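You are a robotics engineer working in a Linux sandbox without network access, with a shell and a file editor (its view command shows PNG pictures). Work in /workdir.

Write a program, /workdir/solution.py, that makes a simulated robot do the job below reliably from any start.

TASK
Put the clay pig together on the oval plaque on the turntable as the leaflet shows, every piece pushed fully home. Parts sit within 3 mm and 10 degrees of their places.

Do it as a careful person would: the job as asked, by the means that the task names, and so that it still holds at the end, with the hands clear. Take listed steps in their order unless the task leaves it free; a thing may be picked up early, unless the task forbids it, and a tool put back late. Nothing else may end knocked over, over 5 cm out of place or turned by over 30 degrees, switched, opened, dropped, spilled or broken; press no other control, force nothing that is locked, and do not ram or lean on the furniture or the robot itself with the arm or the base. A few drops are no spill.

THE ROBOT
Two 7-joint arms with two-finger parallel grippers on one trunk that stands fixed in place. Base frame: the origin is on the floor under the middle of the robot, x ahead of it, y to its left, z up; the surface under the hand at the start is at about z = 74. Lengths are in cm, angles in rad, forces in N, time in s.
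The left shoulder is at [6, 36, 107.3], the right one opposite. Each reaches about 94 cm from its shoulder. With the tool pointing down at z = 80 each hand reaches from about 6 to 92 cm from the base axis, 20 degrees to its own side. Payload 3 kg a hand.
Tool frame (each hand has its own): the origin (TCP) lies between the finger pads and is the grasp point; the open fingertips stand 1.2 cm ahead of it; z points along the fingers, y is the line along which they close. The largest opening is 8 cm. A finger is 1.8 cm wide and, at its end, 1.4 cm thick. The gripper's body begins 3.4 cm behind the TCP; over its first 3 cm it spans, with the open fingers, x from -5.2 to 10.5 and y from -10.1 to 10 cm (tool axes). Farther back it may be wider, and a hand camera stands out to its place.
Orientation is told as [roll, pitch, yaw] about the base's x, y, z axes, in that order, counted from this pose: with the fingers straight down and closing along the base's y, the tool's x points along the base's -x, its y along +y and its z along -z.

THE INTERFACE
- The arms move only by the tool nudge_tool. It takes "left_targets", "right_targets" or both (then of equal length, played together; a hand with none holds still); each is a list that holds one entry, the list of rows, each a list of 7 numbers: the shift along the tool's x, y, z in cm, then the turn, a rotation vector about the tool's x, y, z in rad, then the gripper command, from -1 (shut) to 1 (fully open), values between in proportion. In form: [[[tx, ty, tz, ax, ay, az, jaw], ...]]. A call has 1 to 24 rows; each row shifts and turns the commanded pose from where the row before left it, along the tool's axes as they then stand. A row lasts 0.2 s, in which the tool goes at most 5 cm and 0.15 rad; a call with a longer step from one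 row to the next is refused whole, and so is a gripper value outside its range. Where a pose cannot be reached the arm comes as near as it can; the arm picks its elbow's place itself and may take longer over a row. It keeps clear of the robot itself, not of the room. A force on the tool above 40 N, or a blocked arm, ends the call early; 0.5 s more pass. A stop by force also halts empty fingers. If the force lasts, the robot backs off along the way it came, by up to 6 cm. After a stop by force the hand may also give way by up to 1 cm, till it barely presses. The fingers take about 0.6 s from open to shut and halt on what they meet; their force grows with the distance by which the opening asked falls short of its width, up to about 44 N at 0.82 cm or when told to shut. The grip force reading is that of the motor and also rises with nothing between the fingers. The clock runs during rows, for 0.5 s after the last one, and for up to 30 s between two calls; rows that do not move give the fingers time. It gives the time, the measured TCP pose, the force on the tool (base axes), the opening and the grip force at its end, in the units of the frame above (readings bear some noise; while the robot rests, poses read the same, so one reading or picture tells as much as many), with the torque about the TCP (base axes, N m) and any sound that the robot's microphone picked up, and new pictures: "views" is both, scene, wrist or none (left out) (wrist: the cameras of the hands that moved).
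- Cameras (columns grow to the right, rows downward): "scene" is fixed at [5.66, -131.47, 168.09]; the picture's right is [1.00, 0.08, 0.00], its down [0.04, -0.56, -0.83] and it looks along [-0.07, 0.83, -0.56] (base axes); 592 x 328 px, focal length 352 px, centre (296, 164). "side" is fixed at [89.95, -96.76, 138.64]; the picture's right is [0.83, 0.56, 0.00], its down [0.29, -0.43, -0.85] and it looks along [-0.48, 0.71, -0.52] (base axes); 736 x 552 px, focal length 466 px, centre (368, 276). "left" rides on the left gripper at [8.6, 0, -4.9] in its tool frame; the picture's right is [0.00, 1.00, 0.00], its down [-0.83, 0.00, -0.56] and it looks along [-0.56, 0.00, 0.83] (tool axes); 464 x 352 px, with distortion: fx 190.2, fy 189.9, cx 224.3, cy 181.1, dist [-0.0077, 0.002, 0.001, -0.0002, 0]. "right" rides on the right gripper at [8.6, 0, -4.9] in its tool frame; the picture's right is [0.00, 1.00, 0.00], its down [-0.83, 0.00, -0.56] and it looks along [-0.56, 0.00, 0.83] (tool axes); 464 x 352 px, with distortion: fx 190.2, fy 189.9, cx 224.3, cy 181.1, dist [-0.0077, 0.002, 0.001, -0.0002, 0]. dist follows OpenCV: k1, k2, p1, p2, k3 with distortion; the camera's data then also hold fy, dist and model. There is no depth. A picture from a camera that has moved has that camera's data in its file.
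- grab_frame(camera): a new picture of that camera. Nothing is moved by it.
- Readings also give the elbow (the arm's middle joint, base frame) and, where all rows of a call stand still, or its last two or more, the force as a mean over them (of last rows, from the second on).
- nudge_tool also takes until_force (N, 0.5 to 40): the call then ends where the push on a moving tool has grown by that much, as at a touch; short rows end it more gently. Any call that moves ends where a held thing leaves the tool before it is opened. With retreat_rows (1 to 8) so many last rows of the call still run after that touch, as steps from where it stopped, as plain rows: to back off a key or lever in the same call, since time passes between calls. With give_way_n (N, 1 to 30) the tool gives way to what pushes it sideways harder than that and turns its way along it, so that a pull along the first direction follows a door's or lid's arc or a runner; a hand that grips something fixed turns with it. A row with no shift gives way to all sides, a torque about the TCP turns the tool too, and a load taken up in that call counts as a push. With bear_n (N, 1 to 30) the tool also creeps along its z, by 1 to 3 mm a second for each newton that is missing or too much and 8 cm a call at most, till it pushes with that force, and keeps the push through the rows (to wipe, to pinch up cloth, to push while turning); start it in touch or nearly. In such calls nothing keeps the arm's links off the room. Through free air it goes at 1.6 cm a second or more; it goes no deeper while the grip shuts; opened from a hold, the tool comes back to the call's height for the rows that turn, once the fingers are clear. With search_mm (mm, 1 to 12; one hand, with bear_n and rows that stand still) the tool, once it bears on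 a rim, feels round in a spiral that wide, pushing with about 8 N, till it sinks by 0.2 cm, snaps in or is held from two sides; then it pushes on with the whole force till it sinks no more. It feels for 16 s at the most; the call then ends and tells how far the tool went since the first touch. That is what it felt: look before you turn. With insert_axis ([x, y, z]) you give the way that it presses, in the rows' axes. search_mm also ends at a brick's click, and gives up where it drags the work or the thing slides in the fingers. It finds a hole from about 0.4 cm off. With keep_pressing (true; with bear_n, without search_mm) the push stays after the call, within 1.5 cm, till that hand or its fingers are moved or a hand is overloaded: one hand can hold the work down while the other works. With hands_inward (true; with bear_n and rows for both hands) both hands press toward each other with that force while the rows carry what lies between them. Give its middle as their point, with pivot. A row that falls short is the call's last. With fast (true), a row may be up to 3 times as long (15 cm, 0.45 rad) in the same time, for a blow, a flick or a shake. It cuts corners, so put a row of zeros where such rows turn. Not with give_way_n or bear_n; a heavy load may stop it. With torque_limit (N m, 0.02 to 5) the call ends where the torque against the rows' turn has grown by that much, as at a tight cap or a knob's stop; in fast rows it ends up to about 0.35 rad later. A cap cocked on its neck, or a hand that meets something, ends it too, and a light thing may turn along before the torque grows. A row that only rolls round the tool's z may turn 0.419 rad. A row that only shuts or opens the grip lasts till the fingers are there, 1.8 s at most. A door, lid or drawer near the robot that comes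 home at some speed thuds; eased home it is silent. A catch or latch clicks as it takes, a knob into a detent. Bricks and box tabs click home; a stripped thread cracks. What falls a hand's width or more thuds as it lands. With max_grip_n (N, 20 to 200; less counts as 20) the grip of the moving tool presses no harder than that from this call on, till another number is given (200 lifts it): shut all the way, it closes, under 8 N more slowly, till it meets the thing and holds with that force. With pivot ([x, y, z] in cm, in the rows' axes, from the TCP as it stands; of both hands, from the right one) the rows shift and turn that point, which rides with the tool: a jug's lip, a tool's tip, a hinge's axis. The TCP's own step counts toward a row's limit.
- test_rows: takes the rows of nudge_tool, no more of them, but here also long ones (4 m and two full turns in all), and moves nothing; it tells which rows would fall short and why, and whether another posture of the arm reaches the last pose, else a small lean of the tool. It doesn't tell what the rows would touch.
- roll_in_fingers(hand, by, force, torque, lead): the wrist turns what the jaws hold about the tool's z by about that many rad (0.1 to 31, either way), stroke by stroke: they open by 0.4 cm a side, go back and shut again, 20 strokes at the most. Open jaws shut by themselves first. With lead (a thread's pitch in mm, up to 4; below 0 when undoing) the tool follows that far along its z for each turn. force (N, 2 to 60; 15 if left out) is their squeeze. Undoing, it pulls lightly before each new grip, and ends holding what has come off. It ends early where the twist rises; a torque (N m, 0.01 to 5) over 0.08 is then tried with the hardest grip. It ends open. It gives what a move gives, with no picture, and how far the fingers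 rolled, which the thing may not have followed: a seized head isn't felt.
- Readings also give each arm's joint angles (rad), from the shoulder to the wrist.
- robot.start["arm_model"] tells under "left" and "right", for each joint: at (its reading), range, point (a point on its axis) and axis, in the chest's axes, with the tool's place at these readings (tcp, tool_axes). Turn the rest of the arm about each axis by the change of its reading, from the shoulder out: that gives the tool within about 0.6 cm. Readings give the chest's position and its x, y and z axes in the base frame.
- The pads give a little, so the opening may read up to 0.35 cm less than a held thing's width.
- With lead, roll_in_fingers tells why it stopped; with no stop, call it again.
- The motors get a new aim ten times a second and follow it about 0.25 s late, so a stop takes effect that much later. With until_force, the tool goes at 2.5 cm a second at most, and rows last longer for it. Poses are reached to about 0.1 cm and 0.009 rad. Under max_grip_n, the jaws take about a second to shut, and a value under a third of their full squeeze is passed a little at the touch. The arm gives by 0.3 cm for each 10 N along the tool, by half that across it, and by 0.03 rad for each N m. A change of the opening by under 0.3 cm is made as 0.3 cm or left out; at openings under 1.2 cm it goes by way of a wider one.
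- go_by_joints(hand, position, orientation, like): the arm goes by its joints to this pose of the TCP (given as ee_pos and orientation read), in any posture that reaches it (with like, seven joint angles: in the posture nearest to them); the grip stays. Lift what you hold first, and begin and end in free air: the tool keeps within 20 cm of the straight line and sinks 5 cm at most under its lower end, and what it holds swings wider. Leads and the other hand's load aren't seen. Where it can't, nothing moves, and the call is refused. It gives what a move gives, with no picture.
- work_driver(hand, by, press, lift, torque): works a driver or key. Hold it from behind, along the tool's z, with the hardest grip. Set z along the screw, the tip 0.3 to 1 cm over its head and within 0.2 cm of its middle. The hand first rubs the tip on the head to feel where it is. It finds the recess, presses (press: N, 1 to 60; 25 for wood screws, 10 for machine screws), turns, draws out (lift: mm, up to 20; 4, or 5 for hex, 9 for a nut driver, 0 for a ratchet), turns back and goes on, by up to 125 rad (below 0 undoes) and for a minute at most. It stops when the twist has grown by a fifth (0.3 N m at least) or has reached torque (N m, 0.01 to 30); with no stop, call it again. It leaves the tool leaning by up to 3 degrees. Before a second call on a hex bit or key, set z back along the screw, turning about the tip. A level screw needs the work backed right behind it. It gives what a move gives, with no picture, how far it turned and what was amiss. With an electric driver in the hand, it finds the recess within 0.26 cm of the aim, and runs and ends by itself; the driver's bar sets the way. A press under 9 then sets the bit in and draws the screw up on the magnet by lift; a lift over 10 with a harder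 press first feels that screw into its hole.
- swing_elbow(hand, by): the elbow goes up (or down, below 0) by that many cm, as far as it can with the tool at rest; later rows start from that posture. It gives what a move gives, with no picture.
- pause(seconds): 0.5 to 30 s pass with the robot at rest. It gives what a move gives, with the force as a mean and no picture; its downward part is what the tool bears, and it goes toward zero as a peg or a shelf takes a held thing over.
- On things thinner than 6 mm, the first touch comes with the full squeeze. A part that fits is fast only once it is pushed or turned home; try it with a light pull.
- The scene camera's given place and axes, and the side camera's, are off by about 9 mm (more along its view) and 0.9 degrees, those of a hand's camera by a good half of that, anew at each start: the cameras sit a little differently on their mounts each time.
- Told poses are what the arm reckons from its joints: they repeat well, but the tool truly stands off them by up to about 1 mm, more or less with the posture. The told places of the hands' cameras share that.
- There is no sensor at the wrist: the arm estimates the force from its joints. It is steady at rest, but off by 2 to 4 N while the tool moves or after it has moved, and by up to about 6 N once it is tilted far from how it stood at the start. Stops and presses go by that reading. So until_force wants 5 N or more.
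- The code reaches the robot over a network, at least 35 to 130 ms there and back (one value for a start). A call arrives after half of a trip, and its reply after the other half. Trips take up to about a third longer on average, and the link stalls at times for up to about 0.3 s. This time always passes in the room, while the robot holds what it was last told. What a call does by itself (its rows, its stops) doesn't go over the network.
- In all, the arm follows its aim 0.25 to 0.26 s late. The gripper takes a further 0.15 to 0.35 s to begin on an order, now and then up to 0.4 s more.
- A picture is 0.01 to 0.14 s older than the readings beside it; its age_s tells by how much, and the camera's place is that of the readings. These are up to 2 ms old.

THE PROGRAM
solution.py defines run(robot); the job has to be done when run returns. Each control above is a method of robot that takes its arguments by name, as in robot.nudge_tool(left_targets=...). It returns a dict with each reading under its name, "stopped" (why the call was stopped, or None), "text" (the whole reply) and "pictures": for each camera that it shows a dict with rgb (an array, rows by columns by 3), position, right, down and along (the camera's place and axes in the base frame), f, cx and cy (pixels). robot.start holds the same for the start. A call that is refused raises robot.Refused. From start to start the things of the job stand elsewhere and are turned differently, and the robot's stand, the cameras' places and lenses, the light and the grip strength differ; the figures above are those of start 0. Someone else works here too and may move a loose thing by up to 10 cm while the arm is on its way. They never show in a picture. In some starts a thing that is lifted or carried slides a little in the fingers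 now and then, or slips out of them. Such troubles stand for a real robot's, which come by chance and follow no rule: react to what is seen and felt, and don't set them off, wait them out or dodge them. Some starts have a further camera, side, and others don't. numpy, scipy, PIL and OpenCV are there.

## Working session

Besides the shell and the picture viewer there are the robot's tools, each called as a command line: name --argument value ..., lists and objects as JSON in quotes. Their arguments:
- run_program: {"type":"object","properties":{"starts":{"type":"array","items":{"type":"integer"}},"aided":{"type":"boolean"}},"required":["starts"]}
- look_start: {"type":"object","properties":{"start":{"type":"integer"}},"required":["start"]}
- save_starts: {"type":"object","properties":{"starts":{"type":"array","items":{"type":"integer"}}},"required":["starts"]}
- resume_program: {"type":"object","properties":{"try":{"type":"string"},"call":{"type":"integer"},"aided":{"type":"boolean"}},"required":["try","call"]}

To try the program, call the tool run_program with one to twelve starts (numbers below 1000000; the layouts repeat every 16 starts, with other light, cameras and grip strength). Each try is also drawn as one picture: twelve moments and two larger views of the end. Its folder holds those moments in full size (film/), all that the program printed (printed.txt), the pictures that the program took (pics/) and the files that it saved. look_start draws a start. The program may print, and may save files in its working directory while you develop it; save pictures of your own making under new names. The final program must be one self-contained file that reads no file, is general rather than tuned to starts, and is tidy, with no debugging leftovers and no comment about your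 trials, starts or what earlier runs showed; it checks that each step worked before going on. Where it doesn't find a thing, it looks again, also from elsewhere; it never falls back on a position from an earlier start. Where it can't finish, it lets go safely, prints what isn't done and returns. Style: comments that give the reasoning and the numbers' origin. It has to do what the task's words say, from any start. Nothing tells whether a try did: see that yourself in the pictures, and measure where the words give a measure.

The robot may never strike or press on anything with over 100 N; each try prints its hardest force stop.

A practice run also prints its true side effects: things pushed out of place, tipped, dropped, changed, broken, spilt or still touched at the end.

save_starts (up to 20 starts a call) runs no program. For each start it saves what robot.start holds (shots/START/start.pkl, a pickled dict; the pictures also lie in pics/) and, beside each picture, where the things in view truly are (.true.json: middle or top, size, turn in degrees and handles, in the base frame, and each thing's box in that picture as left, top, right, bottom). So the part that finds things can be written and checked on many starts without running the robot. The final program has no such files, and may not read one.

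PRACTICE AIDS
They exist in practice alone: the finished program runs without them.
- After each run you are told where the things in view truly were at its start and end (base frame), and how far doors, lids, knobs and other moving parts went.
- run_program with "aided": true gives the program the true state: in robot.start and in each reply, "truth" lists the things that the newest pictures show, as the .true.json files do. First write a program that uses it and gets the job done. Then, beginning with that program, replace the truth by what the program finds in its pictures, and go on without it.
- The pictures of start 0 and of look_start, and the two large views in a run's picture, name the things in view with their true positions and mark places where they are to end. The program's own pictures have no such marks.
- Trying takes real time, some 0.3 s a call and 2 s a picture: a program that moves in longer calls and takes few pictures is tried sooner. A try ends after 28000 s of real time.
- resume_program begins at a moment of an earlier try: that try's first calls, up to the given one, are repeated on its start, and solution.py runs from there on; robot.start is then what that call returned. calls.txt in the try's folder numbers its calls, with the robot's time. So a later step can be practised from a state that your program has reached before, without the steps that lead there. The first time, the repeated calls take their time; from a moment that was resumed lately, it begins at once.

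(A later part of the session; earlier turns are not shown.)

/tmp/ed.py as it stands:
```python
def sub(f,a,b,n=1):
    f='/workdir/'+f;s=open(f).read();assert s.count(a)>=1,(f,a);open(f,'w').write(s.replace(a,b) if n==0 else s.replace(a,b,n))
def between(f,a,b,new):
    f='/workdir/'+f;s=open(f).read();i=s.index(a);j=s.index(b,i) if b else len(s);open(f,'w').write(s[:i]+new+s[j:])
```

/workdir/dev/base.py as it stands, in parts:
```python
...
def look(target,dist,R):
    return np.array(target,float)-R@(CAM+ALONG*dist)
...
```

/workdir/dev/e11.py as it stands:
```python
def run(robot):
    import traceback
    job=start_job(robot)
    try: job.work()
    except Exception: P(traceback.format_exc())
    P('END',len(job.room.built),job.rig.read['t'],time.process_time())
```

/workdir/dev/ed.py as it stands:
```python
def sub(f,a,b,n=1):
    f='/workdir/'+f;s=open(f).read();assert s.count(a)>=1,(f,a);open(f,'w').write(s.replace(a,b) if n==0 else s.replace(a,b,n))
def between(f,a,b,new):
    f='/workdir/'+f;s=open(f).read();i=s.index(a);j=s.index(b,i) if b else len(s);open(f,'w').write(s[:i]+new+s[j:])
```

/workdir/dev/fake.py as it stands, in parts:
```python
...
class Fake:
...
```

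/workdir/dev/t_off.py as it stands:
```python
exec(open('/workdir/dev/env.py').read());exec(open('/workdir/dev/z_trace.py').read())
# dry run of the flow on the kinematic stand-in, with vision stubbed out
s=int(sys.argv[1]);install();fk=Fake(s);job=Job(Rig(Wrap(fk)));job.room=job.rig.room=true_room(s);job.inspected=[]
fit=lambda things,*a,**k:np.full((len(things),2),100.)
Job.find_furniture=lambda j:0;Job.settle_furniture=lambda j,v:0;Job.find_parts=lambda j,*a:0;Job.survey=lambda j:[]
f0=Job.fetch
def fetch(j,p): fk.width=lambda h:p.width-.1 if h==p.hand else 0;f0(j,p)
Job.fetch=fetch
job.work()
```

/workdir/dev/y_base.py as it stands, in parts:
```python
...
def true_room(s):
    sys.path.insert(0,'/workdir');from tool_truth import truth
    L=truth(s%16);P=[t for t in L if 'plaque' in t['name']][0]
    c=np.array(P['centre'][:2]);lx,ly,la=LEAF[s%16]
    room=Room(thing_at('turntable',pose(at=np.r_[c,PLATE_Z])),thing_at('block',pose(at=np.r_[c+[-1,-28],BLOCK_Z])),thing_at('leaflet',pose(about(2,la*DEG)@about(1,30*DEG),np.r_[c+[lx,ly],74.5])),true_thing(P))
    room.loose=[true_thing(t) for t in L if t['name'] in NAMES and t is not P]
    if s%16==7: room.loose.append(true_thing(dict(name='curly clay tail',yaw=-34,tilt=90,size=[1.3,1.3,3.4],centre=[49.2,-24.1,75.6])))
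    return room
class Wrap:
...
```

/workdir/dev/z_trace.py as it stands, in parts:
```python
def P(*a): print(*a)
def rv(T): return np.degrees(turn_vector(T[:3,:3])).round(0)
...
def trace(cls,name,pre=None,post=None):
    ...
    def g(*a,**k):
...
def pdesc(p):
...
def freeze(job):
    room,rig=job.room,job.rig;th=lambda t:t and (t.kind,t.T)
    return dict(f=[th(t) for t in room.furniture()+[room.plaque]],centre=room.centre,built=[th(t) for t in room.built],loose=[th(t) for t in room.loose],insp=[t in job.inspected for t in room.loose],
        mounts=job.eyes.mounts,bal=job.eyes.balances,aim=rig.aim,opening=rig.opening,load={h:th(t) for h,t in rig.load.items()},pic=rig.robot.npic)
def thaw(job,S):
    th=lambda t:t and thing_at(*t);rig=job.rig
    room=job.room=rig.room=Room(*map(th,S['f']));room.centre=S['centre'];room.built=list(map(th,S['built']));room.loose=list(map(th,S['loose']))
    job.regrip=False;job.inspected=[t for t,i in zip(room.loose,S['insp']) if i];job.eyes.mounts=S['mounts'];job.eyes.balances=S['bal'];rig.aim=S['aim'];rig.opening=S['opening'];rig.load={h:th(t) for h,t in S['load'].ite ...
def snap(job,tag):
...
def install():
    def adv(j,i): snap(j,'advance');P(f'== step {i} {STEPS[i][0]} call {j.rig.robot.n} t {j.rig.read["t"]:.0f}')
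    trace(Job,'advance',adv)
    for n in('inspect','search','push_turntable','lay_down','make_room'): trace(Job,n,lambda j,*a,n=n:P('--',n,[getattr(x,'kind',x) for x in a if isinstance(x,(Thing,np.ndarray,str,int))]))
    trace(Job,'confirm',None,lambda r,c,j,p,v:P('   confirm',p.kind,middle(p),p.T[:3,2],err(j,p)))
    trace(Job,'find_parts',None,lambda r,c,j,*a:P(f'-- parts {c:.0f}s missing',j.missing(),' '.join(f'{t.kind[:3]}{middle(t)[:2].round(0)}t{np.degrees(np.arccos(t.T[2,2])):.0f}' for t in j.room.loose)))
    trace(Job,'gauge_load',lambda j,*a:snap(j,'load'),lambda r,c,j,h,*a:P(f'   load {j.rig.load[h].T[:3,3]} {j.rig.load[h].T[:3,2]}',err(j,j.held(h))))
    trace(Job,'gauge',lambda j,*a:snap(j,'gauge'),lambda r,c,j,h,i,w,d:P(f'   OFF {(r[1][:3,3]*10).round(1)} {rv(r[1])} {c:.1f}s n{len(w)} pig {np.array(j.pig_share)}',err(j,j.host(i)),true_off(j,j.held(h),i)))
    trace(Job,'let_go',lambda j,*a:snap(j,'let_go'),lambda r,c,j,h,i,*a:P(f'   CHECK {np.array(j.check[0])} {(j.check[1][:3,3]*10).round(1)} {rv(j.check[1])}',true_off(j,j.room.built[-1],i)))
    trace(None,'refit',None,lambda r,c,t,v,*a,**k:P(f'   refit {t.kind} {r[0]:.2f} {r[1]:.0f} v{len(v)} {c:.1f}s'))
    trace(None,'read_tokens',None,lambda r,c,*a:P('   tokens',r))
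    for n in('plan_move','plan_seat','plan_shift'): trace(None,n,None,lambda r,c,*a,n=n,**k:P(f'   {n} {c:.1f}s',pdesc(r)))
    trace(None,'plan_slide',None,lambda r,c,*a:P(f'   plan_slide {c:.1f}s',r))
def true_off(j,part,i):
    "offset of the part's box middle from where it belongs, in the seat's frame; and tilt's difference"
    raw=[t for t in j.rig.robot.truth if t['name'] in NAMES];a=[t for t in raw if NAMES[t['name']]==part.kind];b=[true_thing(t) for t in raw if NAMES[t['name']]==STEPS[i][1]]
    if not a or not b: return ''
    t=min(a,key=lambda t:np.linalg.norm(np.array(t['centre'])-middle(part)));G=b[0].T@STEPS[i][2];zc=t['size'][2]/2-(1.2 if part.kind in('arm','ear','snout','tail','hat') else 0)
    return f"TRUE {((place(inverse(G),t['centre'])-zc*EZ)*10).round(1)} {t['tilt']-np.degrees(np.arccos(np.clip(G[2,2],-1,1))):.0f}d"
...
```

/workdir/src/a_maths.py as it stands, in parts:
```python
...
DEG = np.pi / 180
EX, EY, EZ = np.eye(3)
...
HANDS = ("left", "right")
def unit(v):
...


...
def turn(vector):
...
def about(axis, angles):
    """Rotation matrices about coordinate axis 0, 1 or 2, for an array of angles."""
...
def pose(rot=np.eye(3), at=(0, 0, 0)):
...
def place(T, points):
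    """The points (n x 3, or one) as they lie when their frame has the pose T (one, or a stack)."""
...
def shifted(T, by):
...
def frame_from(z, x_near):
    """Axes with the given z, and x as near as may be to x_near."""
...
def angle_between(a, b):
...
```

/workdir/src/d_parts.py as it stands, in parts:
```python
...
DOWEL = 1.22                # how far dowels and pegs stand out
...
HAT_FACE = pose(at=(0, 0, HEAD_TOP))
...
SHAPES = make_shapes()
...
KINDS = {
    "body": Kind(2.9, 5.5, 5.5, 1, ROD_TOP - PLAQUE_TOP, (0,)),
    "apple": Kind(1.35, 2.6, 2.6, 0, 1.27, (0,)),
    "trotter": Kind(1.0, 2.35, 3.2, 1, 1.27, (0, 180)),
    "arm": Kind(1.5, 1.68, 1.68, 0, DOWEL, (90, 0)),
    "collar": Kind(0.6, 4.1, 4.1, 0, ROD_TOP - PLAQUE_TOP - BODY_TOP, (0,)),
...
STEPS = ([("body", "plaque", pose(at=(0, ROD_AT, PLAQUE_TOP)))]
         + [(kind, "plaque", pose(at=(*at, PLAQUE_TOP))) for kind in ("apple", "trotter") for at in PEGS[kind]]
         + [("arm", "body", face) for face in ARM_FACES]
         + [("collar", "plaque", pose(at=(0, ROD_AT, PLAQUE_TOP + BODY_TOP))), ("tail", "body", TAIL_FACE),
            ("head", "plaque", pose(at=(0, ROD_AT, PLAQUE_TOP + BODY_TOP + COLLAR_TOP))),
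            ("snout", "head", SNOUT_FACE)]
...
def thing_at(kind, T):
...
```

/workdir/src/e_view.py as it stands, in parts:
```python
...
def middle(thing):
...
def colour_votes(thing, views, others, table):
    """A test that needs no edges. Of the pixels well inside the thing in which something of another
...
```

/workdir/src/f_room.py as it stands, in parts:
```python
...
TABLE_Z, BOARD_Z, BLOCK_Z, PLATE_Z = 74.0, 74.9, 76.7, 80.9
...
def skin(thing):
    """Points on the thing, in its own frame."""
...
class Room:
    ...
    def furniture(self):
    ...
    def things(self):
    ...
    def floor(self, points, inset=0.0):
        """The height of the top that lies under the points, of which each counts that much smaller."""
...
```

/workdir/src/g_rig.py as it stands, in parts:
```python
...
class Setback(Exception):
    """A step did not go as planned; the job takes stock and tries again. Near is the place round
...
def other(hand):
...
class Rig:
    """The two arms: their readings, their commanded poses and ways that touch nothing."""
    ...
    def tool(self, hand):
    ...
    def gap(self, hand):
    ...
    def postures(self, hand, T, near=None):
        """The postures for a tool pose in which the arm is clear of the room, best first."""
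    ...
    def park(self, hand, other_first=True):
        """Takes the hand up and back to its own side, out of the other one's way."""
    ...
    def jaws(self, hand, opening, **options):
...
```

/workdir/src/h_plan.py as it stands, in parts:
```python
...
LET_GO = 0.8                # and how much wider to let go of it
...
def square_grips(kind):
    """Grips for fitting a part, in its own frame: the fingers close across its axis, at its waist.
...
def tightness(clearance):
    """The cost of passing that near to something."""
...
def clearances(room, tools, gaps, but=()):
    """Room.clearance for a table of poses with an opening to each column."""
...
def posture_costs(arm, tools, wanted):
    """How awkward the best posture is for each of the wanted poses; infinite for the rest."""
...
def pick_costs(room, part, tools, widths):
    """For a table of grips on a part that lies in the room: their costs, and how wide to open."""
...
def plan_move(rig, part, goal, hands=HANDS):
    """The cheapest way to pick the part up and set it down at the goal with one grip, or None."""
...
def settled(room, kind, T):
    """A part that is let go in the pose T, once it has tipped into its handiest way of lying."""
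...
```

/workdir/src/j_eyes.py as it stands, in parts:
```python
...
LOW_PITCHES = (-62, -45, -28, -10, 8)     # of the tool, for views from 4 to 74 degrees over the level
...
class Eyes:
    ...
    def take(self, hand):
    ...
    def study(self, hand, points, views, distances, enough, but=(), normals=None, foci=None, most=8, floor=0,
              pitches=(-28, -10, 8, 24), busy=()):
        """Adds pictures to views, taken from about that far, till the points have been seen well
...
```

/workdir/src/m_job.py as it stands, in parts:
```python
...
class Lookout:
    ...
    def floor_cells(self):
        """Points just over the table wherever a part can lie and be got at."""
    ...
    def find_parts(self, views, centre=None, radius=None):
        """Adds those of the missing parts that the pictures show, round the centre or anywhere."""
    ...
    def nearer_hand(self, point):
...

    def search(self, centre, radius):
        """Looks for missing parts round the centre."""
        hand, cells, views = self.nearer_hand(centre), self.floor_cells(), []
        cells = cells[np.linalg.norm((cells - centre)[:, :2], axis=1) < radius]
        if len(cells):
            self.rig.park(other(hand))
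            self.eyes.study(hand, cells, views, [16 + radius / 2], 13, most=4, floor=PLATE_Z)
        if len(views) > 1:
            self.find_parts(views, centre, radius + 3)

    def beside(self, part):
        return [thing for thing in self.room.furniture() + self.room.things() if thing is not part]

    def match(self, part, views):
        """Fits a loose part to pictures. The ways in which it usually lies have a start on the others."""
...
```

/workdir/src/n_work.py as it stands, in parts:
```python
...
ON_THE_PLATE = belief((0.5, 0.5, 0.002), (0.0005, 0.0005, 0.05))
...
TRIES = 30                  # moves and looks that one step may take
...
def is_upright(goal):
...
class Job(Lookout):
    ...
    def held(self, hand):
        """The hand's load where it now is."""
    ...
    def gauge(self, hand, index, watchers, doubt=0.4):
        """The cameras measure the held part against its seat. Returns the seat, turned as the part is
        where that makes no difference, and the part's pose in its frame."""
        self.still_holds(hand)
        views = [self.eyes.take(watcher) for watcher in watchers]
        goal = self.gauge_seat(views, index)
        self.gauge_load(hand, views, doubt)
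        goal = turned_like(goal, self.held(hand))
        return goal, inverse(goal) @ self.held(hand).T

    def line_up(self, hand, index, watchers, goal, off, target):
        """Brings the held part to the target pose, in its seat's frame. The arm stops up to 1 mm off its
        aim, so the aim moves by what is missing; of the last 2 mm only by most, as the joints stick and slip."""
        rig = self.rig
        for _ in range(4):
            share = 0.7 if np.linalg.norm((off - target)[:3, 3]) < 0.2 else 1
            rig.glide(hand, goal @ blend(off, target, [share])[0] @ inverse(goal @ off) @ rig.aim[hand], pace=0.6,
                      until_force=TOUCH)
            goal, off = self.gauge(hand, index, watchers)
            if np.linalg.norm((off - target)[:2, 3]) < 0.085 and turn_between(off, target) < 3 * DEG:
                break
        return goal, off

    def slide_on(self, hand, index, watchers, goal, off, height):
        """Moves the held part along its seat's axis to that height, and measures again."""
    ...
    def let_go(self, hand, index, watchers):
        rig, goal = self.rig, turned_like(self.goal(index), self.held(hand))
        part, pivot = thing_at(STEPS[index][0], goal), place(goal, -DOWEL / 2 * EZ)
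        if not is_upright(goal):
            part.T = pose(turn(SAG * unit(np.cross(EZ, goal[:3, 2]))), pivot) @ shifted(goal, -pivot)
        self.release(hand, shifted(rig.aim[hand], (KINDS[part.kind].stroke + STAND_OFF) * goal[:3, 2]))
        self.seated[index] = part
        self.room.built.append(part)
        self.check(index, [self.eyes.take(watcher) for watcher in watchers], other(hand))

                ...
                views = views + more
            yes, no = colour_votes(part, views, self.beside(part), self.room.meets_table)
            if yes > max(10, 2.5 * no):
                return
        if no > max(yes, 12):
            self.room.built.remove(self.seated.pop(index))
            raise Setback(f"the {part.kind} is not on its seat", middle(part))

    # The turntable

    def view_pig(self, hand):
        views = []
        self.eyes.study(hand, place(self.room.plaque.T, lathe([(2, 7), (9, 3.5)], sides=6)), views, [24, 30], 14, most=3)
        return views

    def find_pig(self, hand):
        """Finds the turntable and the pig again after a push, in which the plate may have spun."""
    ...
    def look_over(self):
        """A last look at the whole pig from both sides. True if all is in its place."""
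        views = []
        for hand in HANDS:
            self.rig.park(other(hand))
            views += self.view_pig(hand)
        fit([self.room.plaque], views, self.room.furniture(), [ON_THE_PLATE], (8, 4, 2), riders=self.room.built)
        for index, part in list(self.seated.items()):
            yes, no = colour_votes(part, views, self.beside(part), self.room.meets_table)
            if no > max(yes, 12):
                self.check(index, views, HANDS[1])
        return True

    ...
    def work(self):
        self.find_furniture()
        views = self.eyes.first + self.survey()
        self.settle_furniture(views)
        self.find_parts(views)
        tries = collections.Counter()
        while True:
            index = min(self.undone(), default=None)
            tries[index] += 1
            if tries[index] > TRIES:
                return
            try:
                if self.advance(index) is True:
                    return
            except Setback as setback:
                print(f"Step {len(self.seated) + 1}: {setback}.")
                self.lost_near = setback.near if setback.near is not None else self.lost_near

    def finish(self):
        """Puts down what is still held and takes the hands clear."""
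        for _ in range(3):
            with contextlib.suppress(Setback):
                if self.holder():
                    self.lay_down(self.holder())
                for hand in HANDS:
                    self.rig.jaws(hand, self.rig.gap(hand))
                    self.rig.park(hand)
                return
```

```bash
cd /workdir && cat > /tmp/e3.py <<'E'
exec(open('/workdir/dev/ed.py').read())
f='src/n_work.py'
between(f,'        self.check(index, [self.eyes.take(watcher)','    # The turntable','''        views = [self.eyes.take(watcher) for watcher in watchers]
        rig.park(other(hand))
        self.check(index, views)

    def check(self, index, views):
        """Makes sure that a part has stayed on its seat; if need be by looks at where it hides the hole."""
        room, part, goal = self.room, self.seated[index], self.goal(index)
        for distances in ((), (14, 18), (18, 23)):
            if distances:
                more = self.look(place(goal, [0.3 * EZ]), distances, 14, [part], goal[None, :3, 2], most=1, pitches=LOW_PITCHES)
                fit([room.plaque], more, room.furniture(), [ON_THE_PLATE], (4, 2), riders=room.built)
                views = views + more
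            yes, no = colour_votes(part, views, self.beside(part), room.meets_table)
            if yes > max(10, 2.5 * no):
                return
        if no > max(yes, 12):
            room.built.remove(self.seated.pop(index))
            raise Setback(f"the {part.kind} is not on its seat", middle(part))

''')
sub(f,'self.check(index, views, HANDS[1])','self.check(index, views)')
sub(f,'''                    self.rig.jaws(hand, self.rig.gap(hand))
''','')
sub(f,'''            try:
                if self.advance''','''            if tries[index] % 12 == 0:      # something has been taken for what it is not: begin afresh
                self.room.loose.clear()
            try:
                if self.advance''')
f='src/m_job.py'
between(f,'    def search(','    def beside(','''    def look(self, points, *how, **options):
        """Pictures of the points by the nearer hand or, if that one gets none, by the other."""
        views, first = [], self.nearer_hand(points.mean(0))
        for hand in (first, other(first)):
            if not views:
                self.rig.park(other(hand))
                self.eyes.study(hand, points, views, *how, **options)
        return views

    def search(self, centre, radius):
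        """Looks for missing parts round the centre."""
        cells = self.floor_cells()
        cells = cells[np.linalg.norm((cells - centre)[:, :2], axis=1) < radius]
        views = self.look(cells, [16 + radius / 2], 13, most=4, floor=PLATE_Z) if len(cells) else []
        if len(views) > 1:
            self.find_parts(views, centre, radius + 3)

''')
f='dev/z_trace.py'
sub(f,"load={h:th(t) for h,t in rig.load.items()},","load={h:th(t) for h,t in rig.load.items()},slid=job.slid_for,trail=rig.trail,")
sub(f,"job.regrip=False;","job.seated=dict(enumerate(room.built));job.slid_for=S.get('slid');rig.trail=S.get('trail',rig.trail);")
sub(f,"P(f'== step {i} {STEPS[i][0]} call","P(f'== step {i} {\"end\" if i is None else STEPS[i][0]} call")
sub(f,"'lay_down','make_room')","'lay_down','make_room','find_pig','look_over')")
sub(f,"lambda r,c,j,h,i,w,d:P(f'   OFF {(r[1][:3,3]*10).round(1)} {rv(r[1])} {c:.1f}s n{len(w)} pig {np.array(j.pig_share)}'","lambda r,c,j,h,i,w,*d:P(f'   OFF {(r[1][:3,3]*10).round(1)} {rv(r[1])} {c:.1f}s n{len(w)} x{cross(j,i):.0f}'")
between(f,"    trace(Job,'let_go'","    trace(None,'refit'",'''    trace(Job,'let_go',lambda j,*a:snap(j,'let_go'),lambda r,c,j,h,i,*a:P(f'   CHECK',true_off(j,j.room.built[-1],i)))
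    trace(None,'colour_votes',None,lambda r,c,t,v,*a:sys._getframe(2).f_code.co_name!='gauge_seat' and P(f'   votes {t.kind} {r.round()} v{len(v)}'))
    trace(Rig,'way',None,lambda r,c,*a:(c>3 or r is None) and P(f'   way {c:.1f}s',r and len(r)))
''')
sub(f,"def true_off(","def cross(j,i): return np.degrees(angle_between(*[(j.rig.tool(h)@j.eyes.mounts[h])[:3,3]-j.goal(i)[:3,3] for h in HANDS]))\ndef true_off(")
sub('dev/e11.py',"    except Exception: P(traceback.format_exc())","    except Exception: P(traceback.format_exc())\n    try: job.finish()\n    except Exception: P(traceback.format_exc())\n    P('FINAL',' | '.join(f'{p.kind} '+true_off(job,p,i)[5:] for i,p in job.seated.items()))")
sub('dev/t_off.py',"exec(open('/workdir/dev/z_trace.py').read())","")
sub('dev/t_off.py',"Job.find_furniture=","colour_votes=lambda *a:np.array([50.,0]);Job.find_furniture=")
sub('dev/t_off.py',"job.work()","job.work();job.finish()")
E
python3 /tmp/e3.py; cat > lg <<'E'
#!/usr/bin/env python3
# lg RUN [from_call [to_call]] [-v|-m] : compact log (-m: with gauges)
import sys,re,glob
a=[x for x in sys.argv[1:] if x[0]!='-'];v='-v' in sys.argv;mid='-m' in sys.argv;d=glob.glob(f'/workdir/runs/*{a[0]}')[-1];lo=int(a[1]) if len(a)>1 else 0;hi=int(a[2]) if len(a)>2 else 1e9
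n=0;out='';sq=lambda s:re.sub(r'\s+',' ',s).replace('[ ','[').replace(' ]',']').replace('. ',' ').replace('.]',']').strip();last=None
r=lambda x:re.sub(r'-?\d+\.?\d*',lambda k:str(round(float(k[0]))),x)
for l in open(d+'/log.txt'):
    if l[0]=='#': n=int(l[1:].split()[0])
    if not lo<=n<=hi: continue
    s=sq(re.sub(r'\|? ?hardest press of base.*','',l))
    if v: print(s[:210]);continue
    if l[0]=='#':
        m=re.search(r' g[\d.-]+/[\d.-]+ (.+)',s)
        if m and not m[1].startswith('age'): out+='F' if 'changed by as' in m[1] and not mid else f' !#{n} {m[1][:70]}!'
    elif l.startswith('=='): w=s.split();out+=f'\n{w[3]}@{w[5]}:' if mid or w[2]!=last else f' @{w[5]}';last=w[2];first=1
    elif s.startswith('refit'): out+=' '+s.split()[2][1:] if mid else ''
    elif s.startswith('OFF'):
        m=re.match(r'OFF (\[.*?\]) (\[.*?\]) \S+ (n\d) (\S+)',s);t=re.search(r'TRUE (.*)',s)
        out+=f" {m[3]}{r(m[1])}{r(m[2])}"+(f"T{r(t[1])}" if t else '') if mid else (' '+(m[4] if m[3]=='n2' else 'n1'))*first+'*';first=0
    elif s.startswith('CHECK'): out+=' ok'+r(s[10:])
    elif s.startswith('votes'): out+=' v'+'/'.join(re.findall(r'\d+',s)[:2]) if 'end' not in out[-400:] or mid else ''
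    elif s.startswith('-- parts'): out+=' parts'+re.search(r'missing (\[.*?\])',s)[1].replace('[]','')
    elif s.startswith('--'): out+=' '+s.split()[1][:4]
    elif s.startswith('way'): out+=' '+s.replace(' ','_')
    elif s.startswith('plan_'): w=s.split();out+=f" {w[0][5:7]}:{'-' if w[2]=='None' else w[2][0]+w[4][1:] if w[0]!='plan_seat' and len(w)>4 and w[0]!='plan_slide' else w[-1]}"
    elif s.startswith('FINAL'): out+='\n'+r(s)
    elif s.startswith(('Step','END','Trace','File','The ','Not','Refused')) or 'Error' in s: out+=f' <{s[:110]}>'
print(out)
E
export OPENBLAS_NUM_THREADS=1; mkdir -p runs/000_off5 runs/000_off1; (time python3 dev/t_off.py 5 > runs/000_off5/log.txt 2>&1) 2>&1 | grep real &  python3 dev/t_off.py 1 > runs/000_off1/log.txt 2>&1; wait; ./lg off5; ./lg off1; tail -3 runs/000_off5/log.txt | cut -c1-200
```

```text
real	0m13.095s

body@0: insp mo:l4.1 @13 se:c0.8 x53**** ok
apple@33: insp mo:l3.3 @44 se:c1.0 x120**** ok
trotter@69: insp insp mo:- mo:- make mo:l5.1 sh:l5.9 lay_ sear @101 mo:- make mo:- mo:- mo:l6.6 sh:l6.3 lay_ sear @120 @120 @120 @120 @120 @120 @120 @120 @120 @120 @120 @120 @120 @120 @120 @120 @120 @120 @120 @120 @120 @120 @120 @120 @120 @120 @120 @120

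body@0: insp mo:l4.2 @13 se:c0.9 x53**** ok
apple@34: insp mo:l3.0 @46 se:c0.8 x105**** ok
trotter@70: insp insp mo:- mo:l5.3 @88 se:c1.0 way_1.2s_None x68**** ok
trotter@112: mo:- make sh:l20.2 lay_ sear @133 @133 @133 @133 @133 @133 @133 @133 @133 @133 @133 @133 @133 @133 @133 @133 @133 @133 @133 @133 @133 @133 @133 @133 @133 @133 @133 @133 @133
== step 2 trotter call 120 t 158
#121  161.9 l go_by  -> [63.18, 20.87, 106.94] F[0, 0, 0] M[0, 0, 0] g4.0/0 
#122  165.5 l go_by  -> [38.0, 33.0, 108.0] F[0, 0, 0] M[0, 0, 0] g4.0/0 
```

```bash
cd /workdir && cat > dev/t_off.py <<'E'
exec(open('/workdir/dev/env.py').read())
# dry run of the flow on the kinematic stand-in, with vision stubbed out
import os,traceback
install()
fit=lambda things,*a,**k:np.full((len(things),2),100.)
colour_votes=lambda *a:np.array([50.,0]);Job.find_furniture=lambda j:0;Job.settle_furniture=lambda j,v:0;Job.find_parts=lambda j,*a:0;Job.survey=lambda j:[];read_tokens=lambda *a:True
f0=Job.fetch;l0=Job.lay_down
def fetch(j,p): fk.width=lambda h:p.width-.1 if h==p.hand else 0;f0(j,p)
def lay(j,h,reach=None):
    k=j.rig.load[h].kind;r0=Job.release;got=[]
    def rel(j,h,a): got.append(j.held(h).T);r0(j,h,a)
    Job.release=rel
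    try: spot=l0(j,h,reach)
    finally: Job.release=r0
    T=got[0];tilt=np.degrees(np.arccos(T[2,2]));rest=min({'trotter':(0,90,180),'snout':(90,180)}.get(k,KINDS[k].tilts[:1]),key=lambda r:abs(r-tilt));m=SHAPES[k][0].middle;c=place(T,m)
    R=turn(unit(np.cross(EZ,T[:3,2])+1e-9*EX)*(rest-tilt)*DEG)@T[:3,:3];R=frame_from(R[:,2],np.cross(R[:,2],EZ)) if k=='ear' else R
    p=thing_at(k,pose(R,c-R@m));p.T[2,3]+=j.room.floor(c)-place(p.T,skin(p))[:,2].min();j.room.loose.append(p);return spot
Job.fetch=fetch;Job.lay_down=lay;TRIES=11
for s in map(int,sys.argv[1:]):
    os.makedirs(f'/workdir/runs/000_off{s}_',exist_ok=True);sys.stdout=open(f'/workdir/runs/000_off{s}_/log.txt','w',buffering=1)
    fk=Fake(s);job=Job(Rig(Wrap(fk)));job.room=job.rig.room=true_room(s);c=time.process_time()
    for t in job.room.loose:
        if t.kind=='trotter' and abs(t.T[2,2])<.1: t.T=t.T@pose(about(2,np.pi/2))
    try: job.work();job.finish()
    except Exception: P(traceback.format_exc())
    P('END',len(job.room.built),round(job.rig.read['t']),round(time.process_time()-c))
E
rm -r runs/000_off*; export OPENBLAS_NUM_THREADS=1; python3 dev/t_off.py 0 1 2 3 4 5 6 7 & python3 dev/t_off.py 8 9 10 11 12 13 14 15; wait; for s in 0 1 2 3 4 5 6 7 8 9 10 11 12 13 14 15; do echo -n "$s: "; ./lg off${s}_ | tr '\n' ' ' | sed -E 's/ (insp|make|lay_|sear|ok)//g; s/ ?@[0-9]+:?//g; s/ mo:[^ ]*//g; s/ se:c[^ ]*//g; s/\*//g; s/ way_[0-9.]+s_None/ w-/g'| cut -c1-600; echo; done
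```

```text
Still running in the background as job /tmp/bash_jobs.1000/574f9c9394fd (pid 6527).<string>:22: RuntimeWarning: invalid value encountered in arcsin
<string>:22: RuntimeWarning: invalid value encountered in arcsin
```

```bash
cd /workdir && ls runs | grep off; cat > offlog <<'E'
#!/bin/bash
for s in "$@"; do echo -n "$s: "; ./lg off${s}_ | tr '\n' ' ' | sed -E 's/ (insp|make|lay_|sear|ok)//g; s/ ?@[0-9]+:?//g; s/ mo:[^ ]*//g; s/ se:c[^ ]*//g; s/\*//g; s/ way_[0-9.]+s_None/ w-/g; s/(body|apple|trotter|arm|collar|tail|head|snout|ear|hat)/\1/g'| cut -c1-600; echo; done
E
chmod +x offlog; ./offlog $(ls runs | grep off | sed 's/000_off//; s/_//' | sort -n) | grep .; top -bn1 | head -12 | tail -6
```

```text
000_off0_
000_off10_
000_off11_
000_off12_
000_off13_
000_off14_
000_off15_
000_off1_
000_off2_
000_off3_
000_off4_
000_off5_
000_off6_
000_off7_
000_off8_
000_off9_
0:  body x64 apple x105 trotter x115 trotter sh:- sh:- sh:- sh:l5.1 sh:l4.7 sh:l6.0 sh:l6.5 sh:l7.7 sh:l4.6 sh:l3.9 sh:l3.9 sh:l3.5 sh:l4.3 sh:l7.2 sl:0] push find x101 arm push find <Step 5: there is no free way> <Step 5: there is no free way> <Step 5: there is no free way> <Step 5: there is no free way> <Step 5: there is no free way> <Step 5: there is no free way> <Step 5: there is no free way> <Step 5: there is no free way> <Step 5: there is no free way> <Step 5: there is no free way> <END 4 257 63> 
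1:  body x53 apple x105 trotter w- x68 trotter sh:l20.2 sh:l13.1 w- x23 arm <Step 5: there is no free way> <Step 5: there is no free way> <Step 5: there is no free way> <Step 5: there is no free way> <Step 5: there is no free way> <Step 5: there is no free way> <Step 5: there is no free way> <Step 5: there is no free way> <Step 5: there is no free way> <Step 5: there is no free way> <Step 5: there is no free way> <END 4 288 76> 
2:  body x53 apple x105 trotter x68 trotter sh:l25.1 sh:l9.5 x116 arm w- x62 arm sh:- sh:r7.2 sh:- sh:r5.7 sh:r9.6 w- w- w- w- x120 collar w- x113 tail x114 head x60 snout x96 ear x96 ear sh:r10.2 x73 hat x107 end look <END 13 848 90> 
3:  body x53 apple x106 trotter w- x68 trotter sh:l21.1 sh:l14.6 x117 arm x99 arm sh:r9.9 x118 collar x104 tail x95 head x59 snout x55 ear x96 ear sh:r6.1 x73 hat x107 end look <END 13 816 79> 
4:  body x64 apple x121 trotter x115 trotter w- w- x116 arm w- w- w- w- w- w- x98 arm sh:r7.4 x100 collar sh:- sh:- sh:l5.8 sh:l5.8 sh:l5.8 sh:- sh:l5.7 sh:l5.7 sh:l5.8 sh:- sl:0] push find x107 tail push find sh:r5.2 x115 head x60 snout sh:- sh:- sh:- sh:- sh:- sh:- sh:- sh:- sl:- <Step 10: the snout cannot be got at> sh:- sh:- sh:- sh:- sh:- sh:- sh:- sh:- sl:- <Step 10: the snout cannot be got at> sh:- sh:- sh:- sh:- sh:- sh:- sh:- sh:- sl:- <Step 10: the snout cannot be got at> sh:- sh:- sh:- sh:- sh:- sh:- sh:- sh:- sl:- <Step 10: the snout cannot be got at> sh:- sh:- sh:- sh:- sh:- sh:- sh:
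5:  body x53 apple x120 trotter sh:l5.9 x115 trotter sh:l6.3 x115 arm x77 arm x115 collar x53 tail x85 head w- w- x109 snout <Step 10: there is no free way> <Step 10: there is no free way> <Step 10: there is no free way> x36 ear sh:r7.2 x109 ear sh:r8.4 x48 hat x107 end look <END 13 789 90> 
6:  body x53 apple x106 trotter x115 trotter x116 arm w- x51 arm sh:r7.7 x100 collar x109 tail x114 head w- x50 snout x54 ear x96 ear sh:r6.9 x69 hat x107 end look <END 13 716 78> 
7:  body x66 apple x116 trotter x68 trotter sh:l4.1 w- w- x103 arm <Step 5: there is no free way> <Step 5: there is no free way> <Step 5: there is no free way> <Step 5: there is no free way> <Step 5: there is no free way> <Step 5: there is no free way> <Step 5: there is no free way> <Step 5: there is no free way> x49 arm sh:r13.2 x101 collar x104 tail sh:r5.5 x114 head x104 snout x111 ear sh:- sh:r8.0 x87 ear sh:- sh:- sh:- sh:r6.8 sh:r6.6 sh:r6.6 sh:r6.6 sh:r9.0 sh:r12.3 sh:r6.6 sh:r6.6 sh:r6.6 sh:r6.6 sh:r6.6 sl:0] push find sh:r6.6 x73 hat push find x105 end look <END 13 872 97> 
8:  body x53 apple x106 trotter w- w- x68 trotter x119 arm x51 arm sh:r7.7 x100 collar x113 tail x94 head x59 snout x42 ear x96 ear sh:r7.0 x104 hat x109 end look <END 13 748 76> 
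9:  body x53 apple x116 trotter w- x67 trotter sh:l3.9 x116 arm sh:r7.2 x21 arm sh:r7.0 w- w- w- x100 collar x105 tail x79 head x108 snout sh:r9.8 w- w- x61 ear sh:r8.4 x96 ear sh:r8.8 x73 hat x109 end look <END 13 908 105> 
10:  body x53 apple x48 trotter x68 trotter sh:l6.0 x102 arm w- w- w- x61 arm x88 collar x52 tail x115 head x52 snout x36 ear x113 ear sh:- sh:- sh:r15.6 sh:r10.5 sh:r6.8 sh:r6.8 sh:r6.8 sh:r9.5 sh:r10.2 sh:r6.8 sh:r6.8 sh:r6.8 sh:r6.8 sh:r6.8 sl:0] push find sh:r6.8 x73 hat push find x41 end look <END 13 791 89> 
11:  body x50 apple x105 trotter w- x68 trotter sh:l5.9 <Step 4: there is no free way> w- x102 arm x61 arm w- x58 collar x53 tail sh:- sh:- sh:r8.6 sh:r8.3 sh:r8.3 sh:r8.3 sh:r8.3 sh:r8.3 sh:r8.3 sh:r8.3 sh:r8.3 sh:r8.3 sh:r8.3 sh:r8.3 sl:0] push find sh:- sh:r8.3 sh:r5.8 sh:r8.3 x95 head push find x117 snout x47 ear x129 ear sh:r10.9 x73 hat x107 end look <END 13 929 95> 
12:  body x53 apple x105 trotter x115 trotter x116 arm x77 arm x118 collar w- w- x111 tail sh:r6.7 x114 head w- x51 snout x101 ear x126 ear sh:r7.1 x48 hat x107 end look <END 13 708 76> 
13:  body x54 apple x105 trotter w- x68 trotter w- x23 arm x73 arm w- w- w- w- x49 collar x113 tail x115 head x114 snout sh:r5.5 x33 ear x145 ear <Step 12: there is no free way> <Step 12: there is no free way> <Step 12: there is no free way> <Step 12: there is no free way> <Step 12: there is no free way> <Step 12: there is no free way> <Step 12: there is no free way> x73 hat sh:r4.1 sh:r4.0 sh:r4.0 sh:r4.0 sh:r4.0 sh:r4.0 sh:r4.0 sh:r4.0 sh:r4.0 sh:r4.0 sh:r4.0 <END 12 933 370> 
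14:  body x53 apple x106 trotter x116 trotter x116 arm <Step 5: there is no free way> <Step 5: there is no free way> <Step 5: there is no free way> <Step 5: there is no free way> <Step 5: there is no free way> <Step 5: there is no free way> <Step 5: there is no free way> w- w- w- w- x61 arm sh:r6.9 x100 collar x108 tail x115 head x64 snout x119 ear x99 ear sh:- sh:- sh:- sh:- sh:- sh:- sh:- sh:- sh:r5.4 sh:r5.4 sh:- sh:- sl:0] push find sh:r5.4 x104 hat push find sh:r6.5 sh:r3.6 sh:r3.6 sh:r3.6 sh:r3.6 sh:r3.6 sh:r3.6 sh:r3.6 sh:r3.6 sh:r3.6 <END 12 941 360> 
15:  body x66 apple x39 trotter x67 trotter sh:l6.7 x103 arm 
  PID USER      PR  NI    VIRT    RES    SHR S  %CPU  %MEM     TIME+ COMMAND
 6532 agent     20   0  497080 149888  57632 R  94.4   3.7  19:51.78 python3.13
    1 root      10 -10   66572  14328  10036 S   5.0   0.4   0:44.84 process_a+
    2 root      20   0       0      0      0 S   0.0   0.0   0:00.00 kthreadd
    3 root      20   0       0      0      0 S   0.0   0.0   0:00.00 pool_work+
    4 root       0 -20       0      0      0 I   0.0   0.0   0:00.00 kworker/R+
```

```bash
cd /workdir && kill -- -$(cat /tmp/bash_jobs.1000/574f9c9394fd/pid); tail -5 runs/000_off15_/log.txt | cut -c1-200; for s in 0 1 7 14; do ./lg off${s}_ -v | grep -B7 -m1 'Step 5' | cut -c1-150; echo; done
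```

```text
== step 5 arm call 226 t 304
   plan_seat 0.0s el78/az105/cam-48 c1.0
#227  307.5 r go_by  -> [65.49, -13.57, 89.91] F[0, 0, 0] M[0, 0, 0] g1.5799999999999998/0 
#228  311.3 r go_by  -> [56.68, 9.17, 100.7] F[0, 0, 0] M[0, 0, 0] g1.5799999999999998/0 
#229  312.8 r go_by  -> [56.46, 9.97, 88.79] F[0, 0, 0] M[0, 0, 0] g1.5799999999999998/0 
refit arm 0.91 100 v2 0.0s
refit arm 0.91 100 v2 0.0s
confirm arm [75.76 -31.87 75.71] [0.56 0.83 0.02]
plan_move 2.6s left arm c2.7 w1.7 op3.3 pick el90/az0/cam8 c0.6 seat el26/az46/cam60 c1.2
plan_move 0.8s right arm c9.4 w1.7 op2.4 pick el69/az-124/cam-124 c1.1 seat el75/az-52/cam52 c0.6
#174 250.3 r go_by -> [38.0, -33.0, 108.0] F[0, 0, 0] M[0, 0, 0] g5.0/0
#175 251.0 l nudge 1r [0 0 0] j3.3 -> [38.0, 33.0, 108.0] F[0, 0, 0] M[0, 0, 0] g3.2800000000000002/0
Step 5: there is no free way

refit arm 0.91 100 v2 0.0s
refit arm 0.91 100 v2 0.0s
confirm arm [38.2 -18 76.64] [0 0 1]
plan_move 2.7s left arm c2.9 w1.7 op3.3 pick el90/az0/cam172 c0.7 seat el26/az46/cam60 c1.3
plan_move 1.8s left arm c3.1 w1.7 op3.3 pick el82/az9/cam9 c0.6 seat el18/az47/cam65 c1.3
#203 280.5 r go_by -> [38.0, -33.0, 108.0] F[0, 0, 0] M[0, 0, 0] g8.0/0
#204 281.2 l nudge 1r [0 0 0] j3.3 -> [38.0, 33.0, 108.0] F[0, 0, 0] M[0, 0, 0] g3.2800000000000002/0
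Step 5: there is no free way

refit arm 0.91 100 v2 0.0s
refit arm 0.91 100 v2 0.0s
confirm arm [48.88 -34.65 75.71] [-0.97 0.24 0.02]
plan_move 0.6s None
plan_move 1.1s left arm c8.8 w1.7 op3.3 pick el69/az-14/cam-14 c1.8 seat el85/az174/cam44 c0.5
#180 240.7 r go_by -> [38.0, -33.0, 108.0] F[0, 0, 0] M[0, 0, 0] g8.0/0
#181 241.4 l nudge 1r [0 0 0] j3.3 -> [38.0, 33.0, 108.0] F[0, 0, 0] M[0, 0, 0] g3.2800000000000002/0
Step 5: there is no free way

refit arm 0.91 100 v2 0.0s
refit arm 0.91 100 v2 0.0s
confirm arm [74.68 -28.82 75.71] [0.44 0.9 0.02]
plan_move 1.0s left arm c9.3 w1.7 op2.4 pick el69/az-24/cam-24 c1.4 seat el85/az174/cam44 c0.5
plan_move 0.6s None
#157 210.3 r go_by -> [38.0, -33.0, 108.0] F[0, 0, 0] M[0, 0, 0] g8.0/0
#158 211.0 l nudge 1r [0 0 0] j2.4 -> [38.0, 33.0, 108.0] F[0, 0, 0] M[0, 0, 0] g2.38/0
Step 5: there is no free way
Traceback (most recent call last):
  File "/workdir/./lg", line 11, in <module>
    if v: print(s[:210]);continue
          ~~~~~^^^^^^^^^
BrokenPipeError: [Errno 32] Broken pipe
Traceback (most recent call last):
  File "/workdir/./lg", line 11, in <module>
    if v: print(s[:210]);continue
          ~~~~~^^^^^^^^^
BrokenPipeError: [Errno 32] Broken pipe
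```

```bash
cd /workdir && export OPENBLAS_NUM_THREADS=1; sed -i 's/^import os,traceback/import os,traceback,faulthandler\nfaulthandler.dump_traceback_later(float(os.environ.get("LIMIT",3000)),exit=True)/' dev/t_off.py; (LIMIT=70 python3 dev/t_off.py 15 2>&1 | tail -12 | cut -c1-150) & ./lg off13_ | tail -2 | cut -c1-500; ./lg off14_ | tail -1 | cut -c1-500; ./lg off13_ -v | grep -A14 -m1 'step 12' | cut -c1-170; wait
```

```text
ear@447: mo:l10.1 <Step 12: there is no free way> @450 mo:l10.2 <Step 12: there is no free way> @451 mo:l10.4 <Step 12: there is no free way> @452 mo:l10.5 <Step 12: there is no free way> @453 mo:l10.6 <Step 12: there is no free way> @454 mo:l10.6 <Step 12: there is no free way> @455 mo:l10.7 <Step 12: there is no free way> @456 mo:r11.0 @463 se:c3.1 x73***** ok
hat@490: insp mo:- make mo:- mo:- mo:- mo:- mo:- mo:- mo:- mo:- mo:- mo:- mo:- mo:- sh:r4.1 lay_ sear @516 insp mo:- make mo:- mo:- mo:- mo:- mo:- mo:- mo:- mo:- mo:- mo:- mo:- mo:- sh:r4.0 lay_ sear @536 insp mo:- make mo:- mo:- mo:- mo:- mo:- mo:- mo:- mo:- mo:- mo:- mo:- mo:- sh:r4.0 lay_ sear @557 insp mo:- make mo:- mo:- mo:- mo:- mo:- mo:- mo:- mo:- mo:- mo:- mo:- mo:- sh:r4.0 lay_ sear @578 insp mo:- make mo:- mo:- mo:- mo:- mo:- mo:- mo:- mo:- mo:- mo:- mo:- mo:- sh:r4.0 lay_ sear @598 i
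hat@508: push find @525 insp mo:- make mo:- mo:- mo:- mo:- mo:- mo:- mo:- mo:- mo:- mo:- mo:- mo:- sh:r6.5 lay_ sear @549 insp mo:- make mo:- mo:- mo:- mo:- mo:- mo:- mo:- mo:- mo:- mo:- mo:- mo:- sh:r3.6 lay_ sear @570 insp mo:- make mo:- mo:- mo:- mo:- mo:- mo:- mo:- mo:- mo:- mo:- mo:- mo:- sh:r3.6 lay_ sear @592 insp mo:- make mo:- mo:- mo:- mo:- mo:- mo:- mo:- mo:- mo:- mo:- mo:- mo:- sh:r3.6 lay_ sear @616 insp mo:- make mo:- mo:- mo:- mo:- mo:- mo:- mo:- mo:- mo:- mo:- mo:- mo:- sh:r3.6 l
== step 12 hat call 490 t 642
-- inspect ['hat']
#491 643.6 r go_by -> [55.47, -4.55, 108.0] F[0, 0, 0] M[0, 0, 0] g3.63/0
#492 648.4 r go_by -> [38.55, -30.23, 92.56] F[0, 0, 0] M[0, 0, 0] g3.63/0
#493 653.0 r go_by -> [39.96, -31.05, 80.91] F[0, 0, 0] M[0, 0, 0] g3.63/0
#495 656.6 r go_by -> [44.02, -33.08, 82.62] F[0, 0, 0] M[0, 0, 0] g3.63/0
#496 660.3 r go_by -> [43.12, -32.87, 83.4] F[0, 0, 0] M[0, 0, 0] g3.63/0
refit hat 0.91 100 v2 0.0s
refit hat 0.91 100 v2 0.0s
confirm hat [41.62 -39.19 75.7] [-0.8 -0.54 -0.28]
plan_move 1.9s None
-- make_room [12]
plan_move 2.0s None
plan_move 2.0s None
plan_move 2.0s None
  File "/workdir/src/h_plan.py", line 148 in plan_move
  File "<string>", line 15 in g
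  File "/workdir/src/h_plan.py", line 240 in find_rest
  File "/workdir/src/h_plan.py", line 276 in plan_shift
  File "<string>", line 15 in g
  File "/workdir/src/n_work.py", line 278 in <genexpr>
  File "/workdir/src/n_work.py", line 278 in make_room
  File "<string>", line 15 in g
  File "/workdir/src/n_work.py", line 324 in advance
  File "<string>", line 15 in g
  File "/workdir/src/n_work.py", line 356 in work
  File "/workdir/dev/t_off.py", line 25 in <module>Traceback (most recent call last):
  File "/workdir/./lg", line 11, in <module>
    if v: print(s[:210]);continue
          ~~~~~^^^^^^^^^
BrokenPipeError: [Errno 32] Broken pipe
```

```bash
cd /workdir && export OPENBLAS_NUM_THREADS=1; cat > /tmp/t.py <<'E'
exec(open('/workdir/dev/env.py').read())
for s in (13,14,12):
  for sag in (0,7):
    rig=Rig(Fake(s));room=rig.room=true_room(s)
    for kind,host,rel in STEPS[:-1]:
        goal=[t for t in room.things() if t.kind==host][0].T@rel;part=[p for p in room.loose if p.kind==kind][0];room.loose.remove(part)
        pv=place(goal,-DOWEL/2*EZ)
        if not is_upright(goal): goal=pose(turn(sag*DEG*unit(np.cross(EZ,goal[:3,2]))),pv)@shifted(goal,-pv)
        room.built.append(thing_at(kind,goal))
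    goal=room.built[8].T@HAT_FACE;part=room.loose[0]
    grips,widths,gc=square_grips('hat');seats=goal@grips;sc=tightness(clearances(room,seats,widths+LET_GO,[part]));pc,op=pick_costs(room,part,part.T@grips,widths)
    leans=np.repeat(np.arange(-172.5,181,7.5),7)
    print(s,sag,room.centre,middle(part),'seat leans',np.unique(leans[np.isfinite(sc).any(1)]),'pick leans',np.unique(leans[np.isfinite(pc).any(1)]),pdesc(plan_move(rig,part,goal)))
E
python3 /tmp/t.py | cut -c1-330
```

```text
13 0 [ 55.1 -10. ] [ 41.62 -39.19  75.7 ] seat leans [-75.  -67.5 -60.  -52.5 -45.  -37.5 -30.  -22.5 -15.   -7.5   0.    7.5  15.   22.5  30.   37.5  45.   52.5  60.   67.5  75. ] pick leans [-127.5 -120.  -112.5 -105.   -97.5  -90.   -82.5  -75.   -67.5  -60.   -52.5   75.    82.5   90.    97.5  105.   112.5  120.   127.5  135
13 7 [ 55.1 -10. ] [ 41.62 -39.19  75.7 ] seat leans [-75.  -67.5 -60.  -52.5 -45.  -37.5 -30.  -22.5 -15.   -7.5   0.    7.5  15.   22.5  30.   37.5  45.   52.5  60.   67.5  75. ] pick leans [-127.5 -120.  -112.5 -105.   -97.5  -90.   -82.5  -75.   -67.5  -60.   -52.5   75.    82.5   90.    97.5  105.   112.5  120.   127.5  135
14 0 [65.1  0. ] [ 51.87 -18.92  75.7 ] seat leans [-75.  -67.5 -60.  -52.5 -45.  -37.5 -30.  -22.5 -15.   -7.5   0.    7.5  15.   22.5  30.   37.5  45.   52.5  60.   67.5  75. ] pick leans [-52.5] None
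14 7 [65.1  0. ] [ 51.87 -18.92  75.7 ] seat leans [-75.  -67.5 -60.  -52.5 -45.  -37.5 -30.  -22.5 -15.   -7.5   0.    7.5  15.   22.5  30.   37.5  45.   52.5  60.   67.5  75. ] pick leans [-52.5] None
12 0 [65.1 -5. ] [ 50.7  -36.8   77.25] seat leans [-75.  -67.5 -60.  -52.5 -45.  -37.5 -30.  -22.5 -15.   -7.5   0.    7.5  15.   22.5  30.   37.5  45.   52.5  60.   67.5  75. ] pick leans [-37.5 -30.  -22.5 -15.   -7.5   0.    7.5  15.   22.5  30.   37.5  45.   52.5  60.   67.5] right hat c3.3 w1.8 op3.4 pick el90/az0/cam168 c
12 7 [65.1 -5. ] [ 50.7  -36.8   77.25] seat leans [-75.  -67.5 -60.  -52.5 -45.  -37.5 -30.  -22.5 -15.   -7.5   0.    7.5  15.   22.5  30.   37.5  45.   52.5  60.   67.5  75. ] pick leans [-37.5 -30.  -22.5 -15.   -7.5   0.    7.5  15.   22.5  30.   37.5  45.   52.5  60.   67.5] right hat c3.3 w1.8 op3.4 pick el90/az0/cam168 c
```

```bash
cd /workdir && export OPENBLAS_NUM_THREADS=1; cat >> /tmp/t.py <<'E'
    if sag==0 or s==12: continue
    part.T=settled(room,'hat',pose(about(2,1.)@about(0,1.8),[room.centre[0]-9,room.centre[1]-28,80])).T if s==14 else part.T
    f=find_reach
    def g(rig,hand,T,*a):
        r=f(rig,hand,T,*a);print('   reach',hand,T[:3,3],T[:3,2],r and round(r.cost,1),len(rig.postures(hand,T)),len(rig.arms[hand].postures(T)));return r
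    find_reach=g;print(pdesc(plan_move(rig,part,goal)));find_reach=f
E
python3 /tmp/t.py | grep -v 'seat leans' | cut -c1-130 | awk 'NR<16 || /None$/ || /hat/'
```

```text
None
None
```

```bash
cd /workdir && export OPENBLAS_NUM_THREADS=1; cat >> /tmp/t.py <<'E'
    picks=part.T@grips;pc,op=pick_costs(room,part,picks,widths)
    both=np.isfinite(sc).any(1)&np.isfinite(pc).any(1);print(s,'styles',[(leans[i],i%7) for i in np.flatnonzero(both)])
    for h in HANDS:
        a=posture_costs(rig.arms[h],picks,np.isfinite(pc)&both[:,None]);b=posture_costs(rig.arms[h],seats,np.isfinite(sc)&both[:,None])
        print(h,'pick',[(leans[i],i%7) for i in np.flatnonzero(np.isfinite(a).any(1))],'seat',[(leans[i],i%7) for i in np.flatnonzero(np.isfinite(b).any(1))])
E
python3 /tmp/t.py | grep -v 'seat leans' | sed 's/np.float64//g; s/np.int64//g; s/((/(/g; s/), (\([0-9]\)))/ \1)/g' | cut -c1-700; diff bak/src1/h_plan.py src/h_plan.py
```

```text
None
13 styles []
left pick [] seat []
right pick [] seat []
None
14 styles []
left pick [] seat []
right pick [] seat []
```

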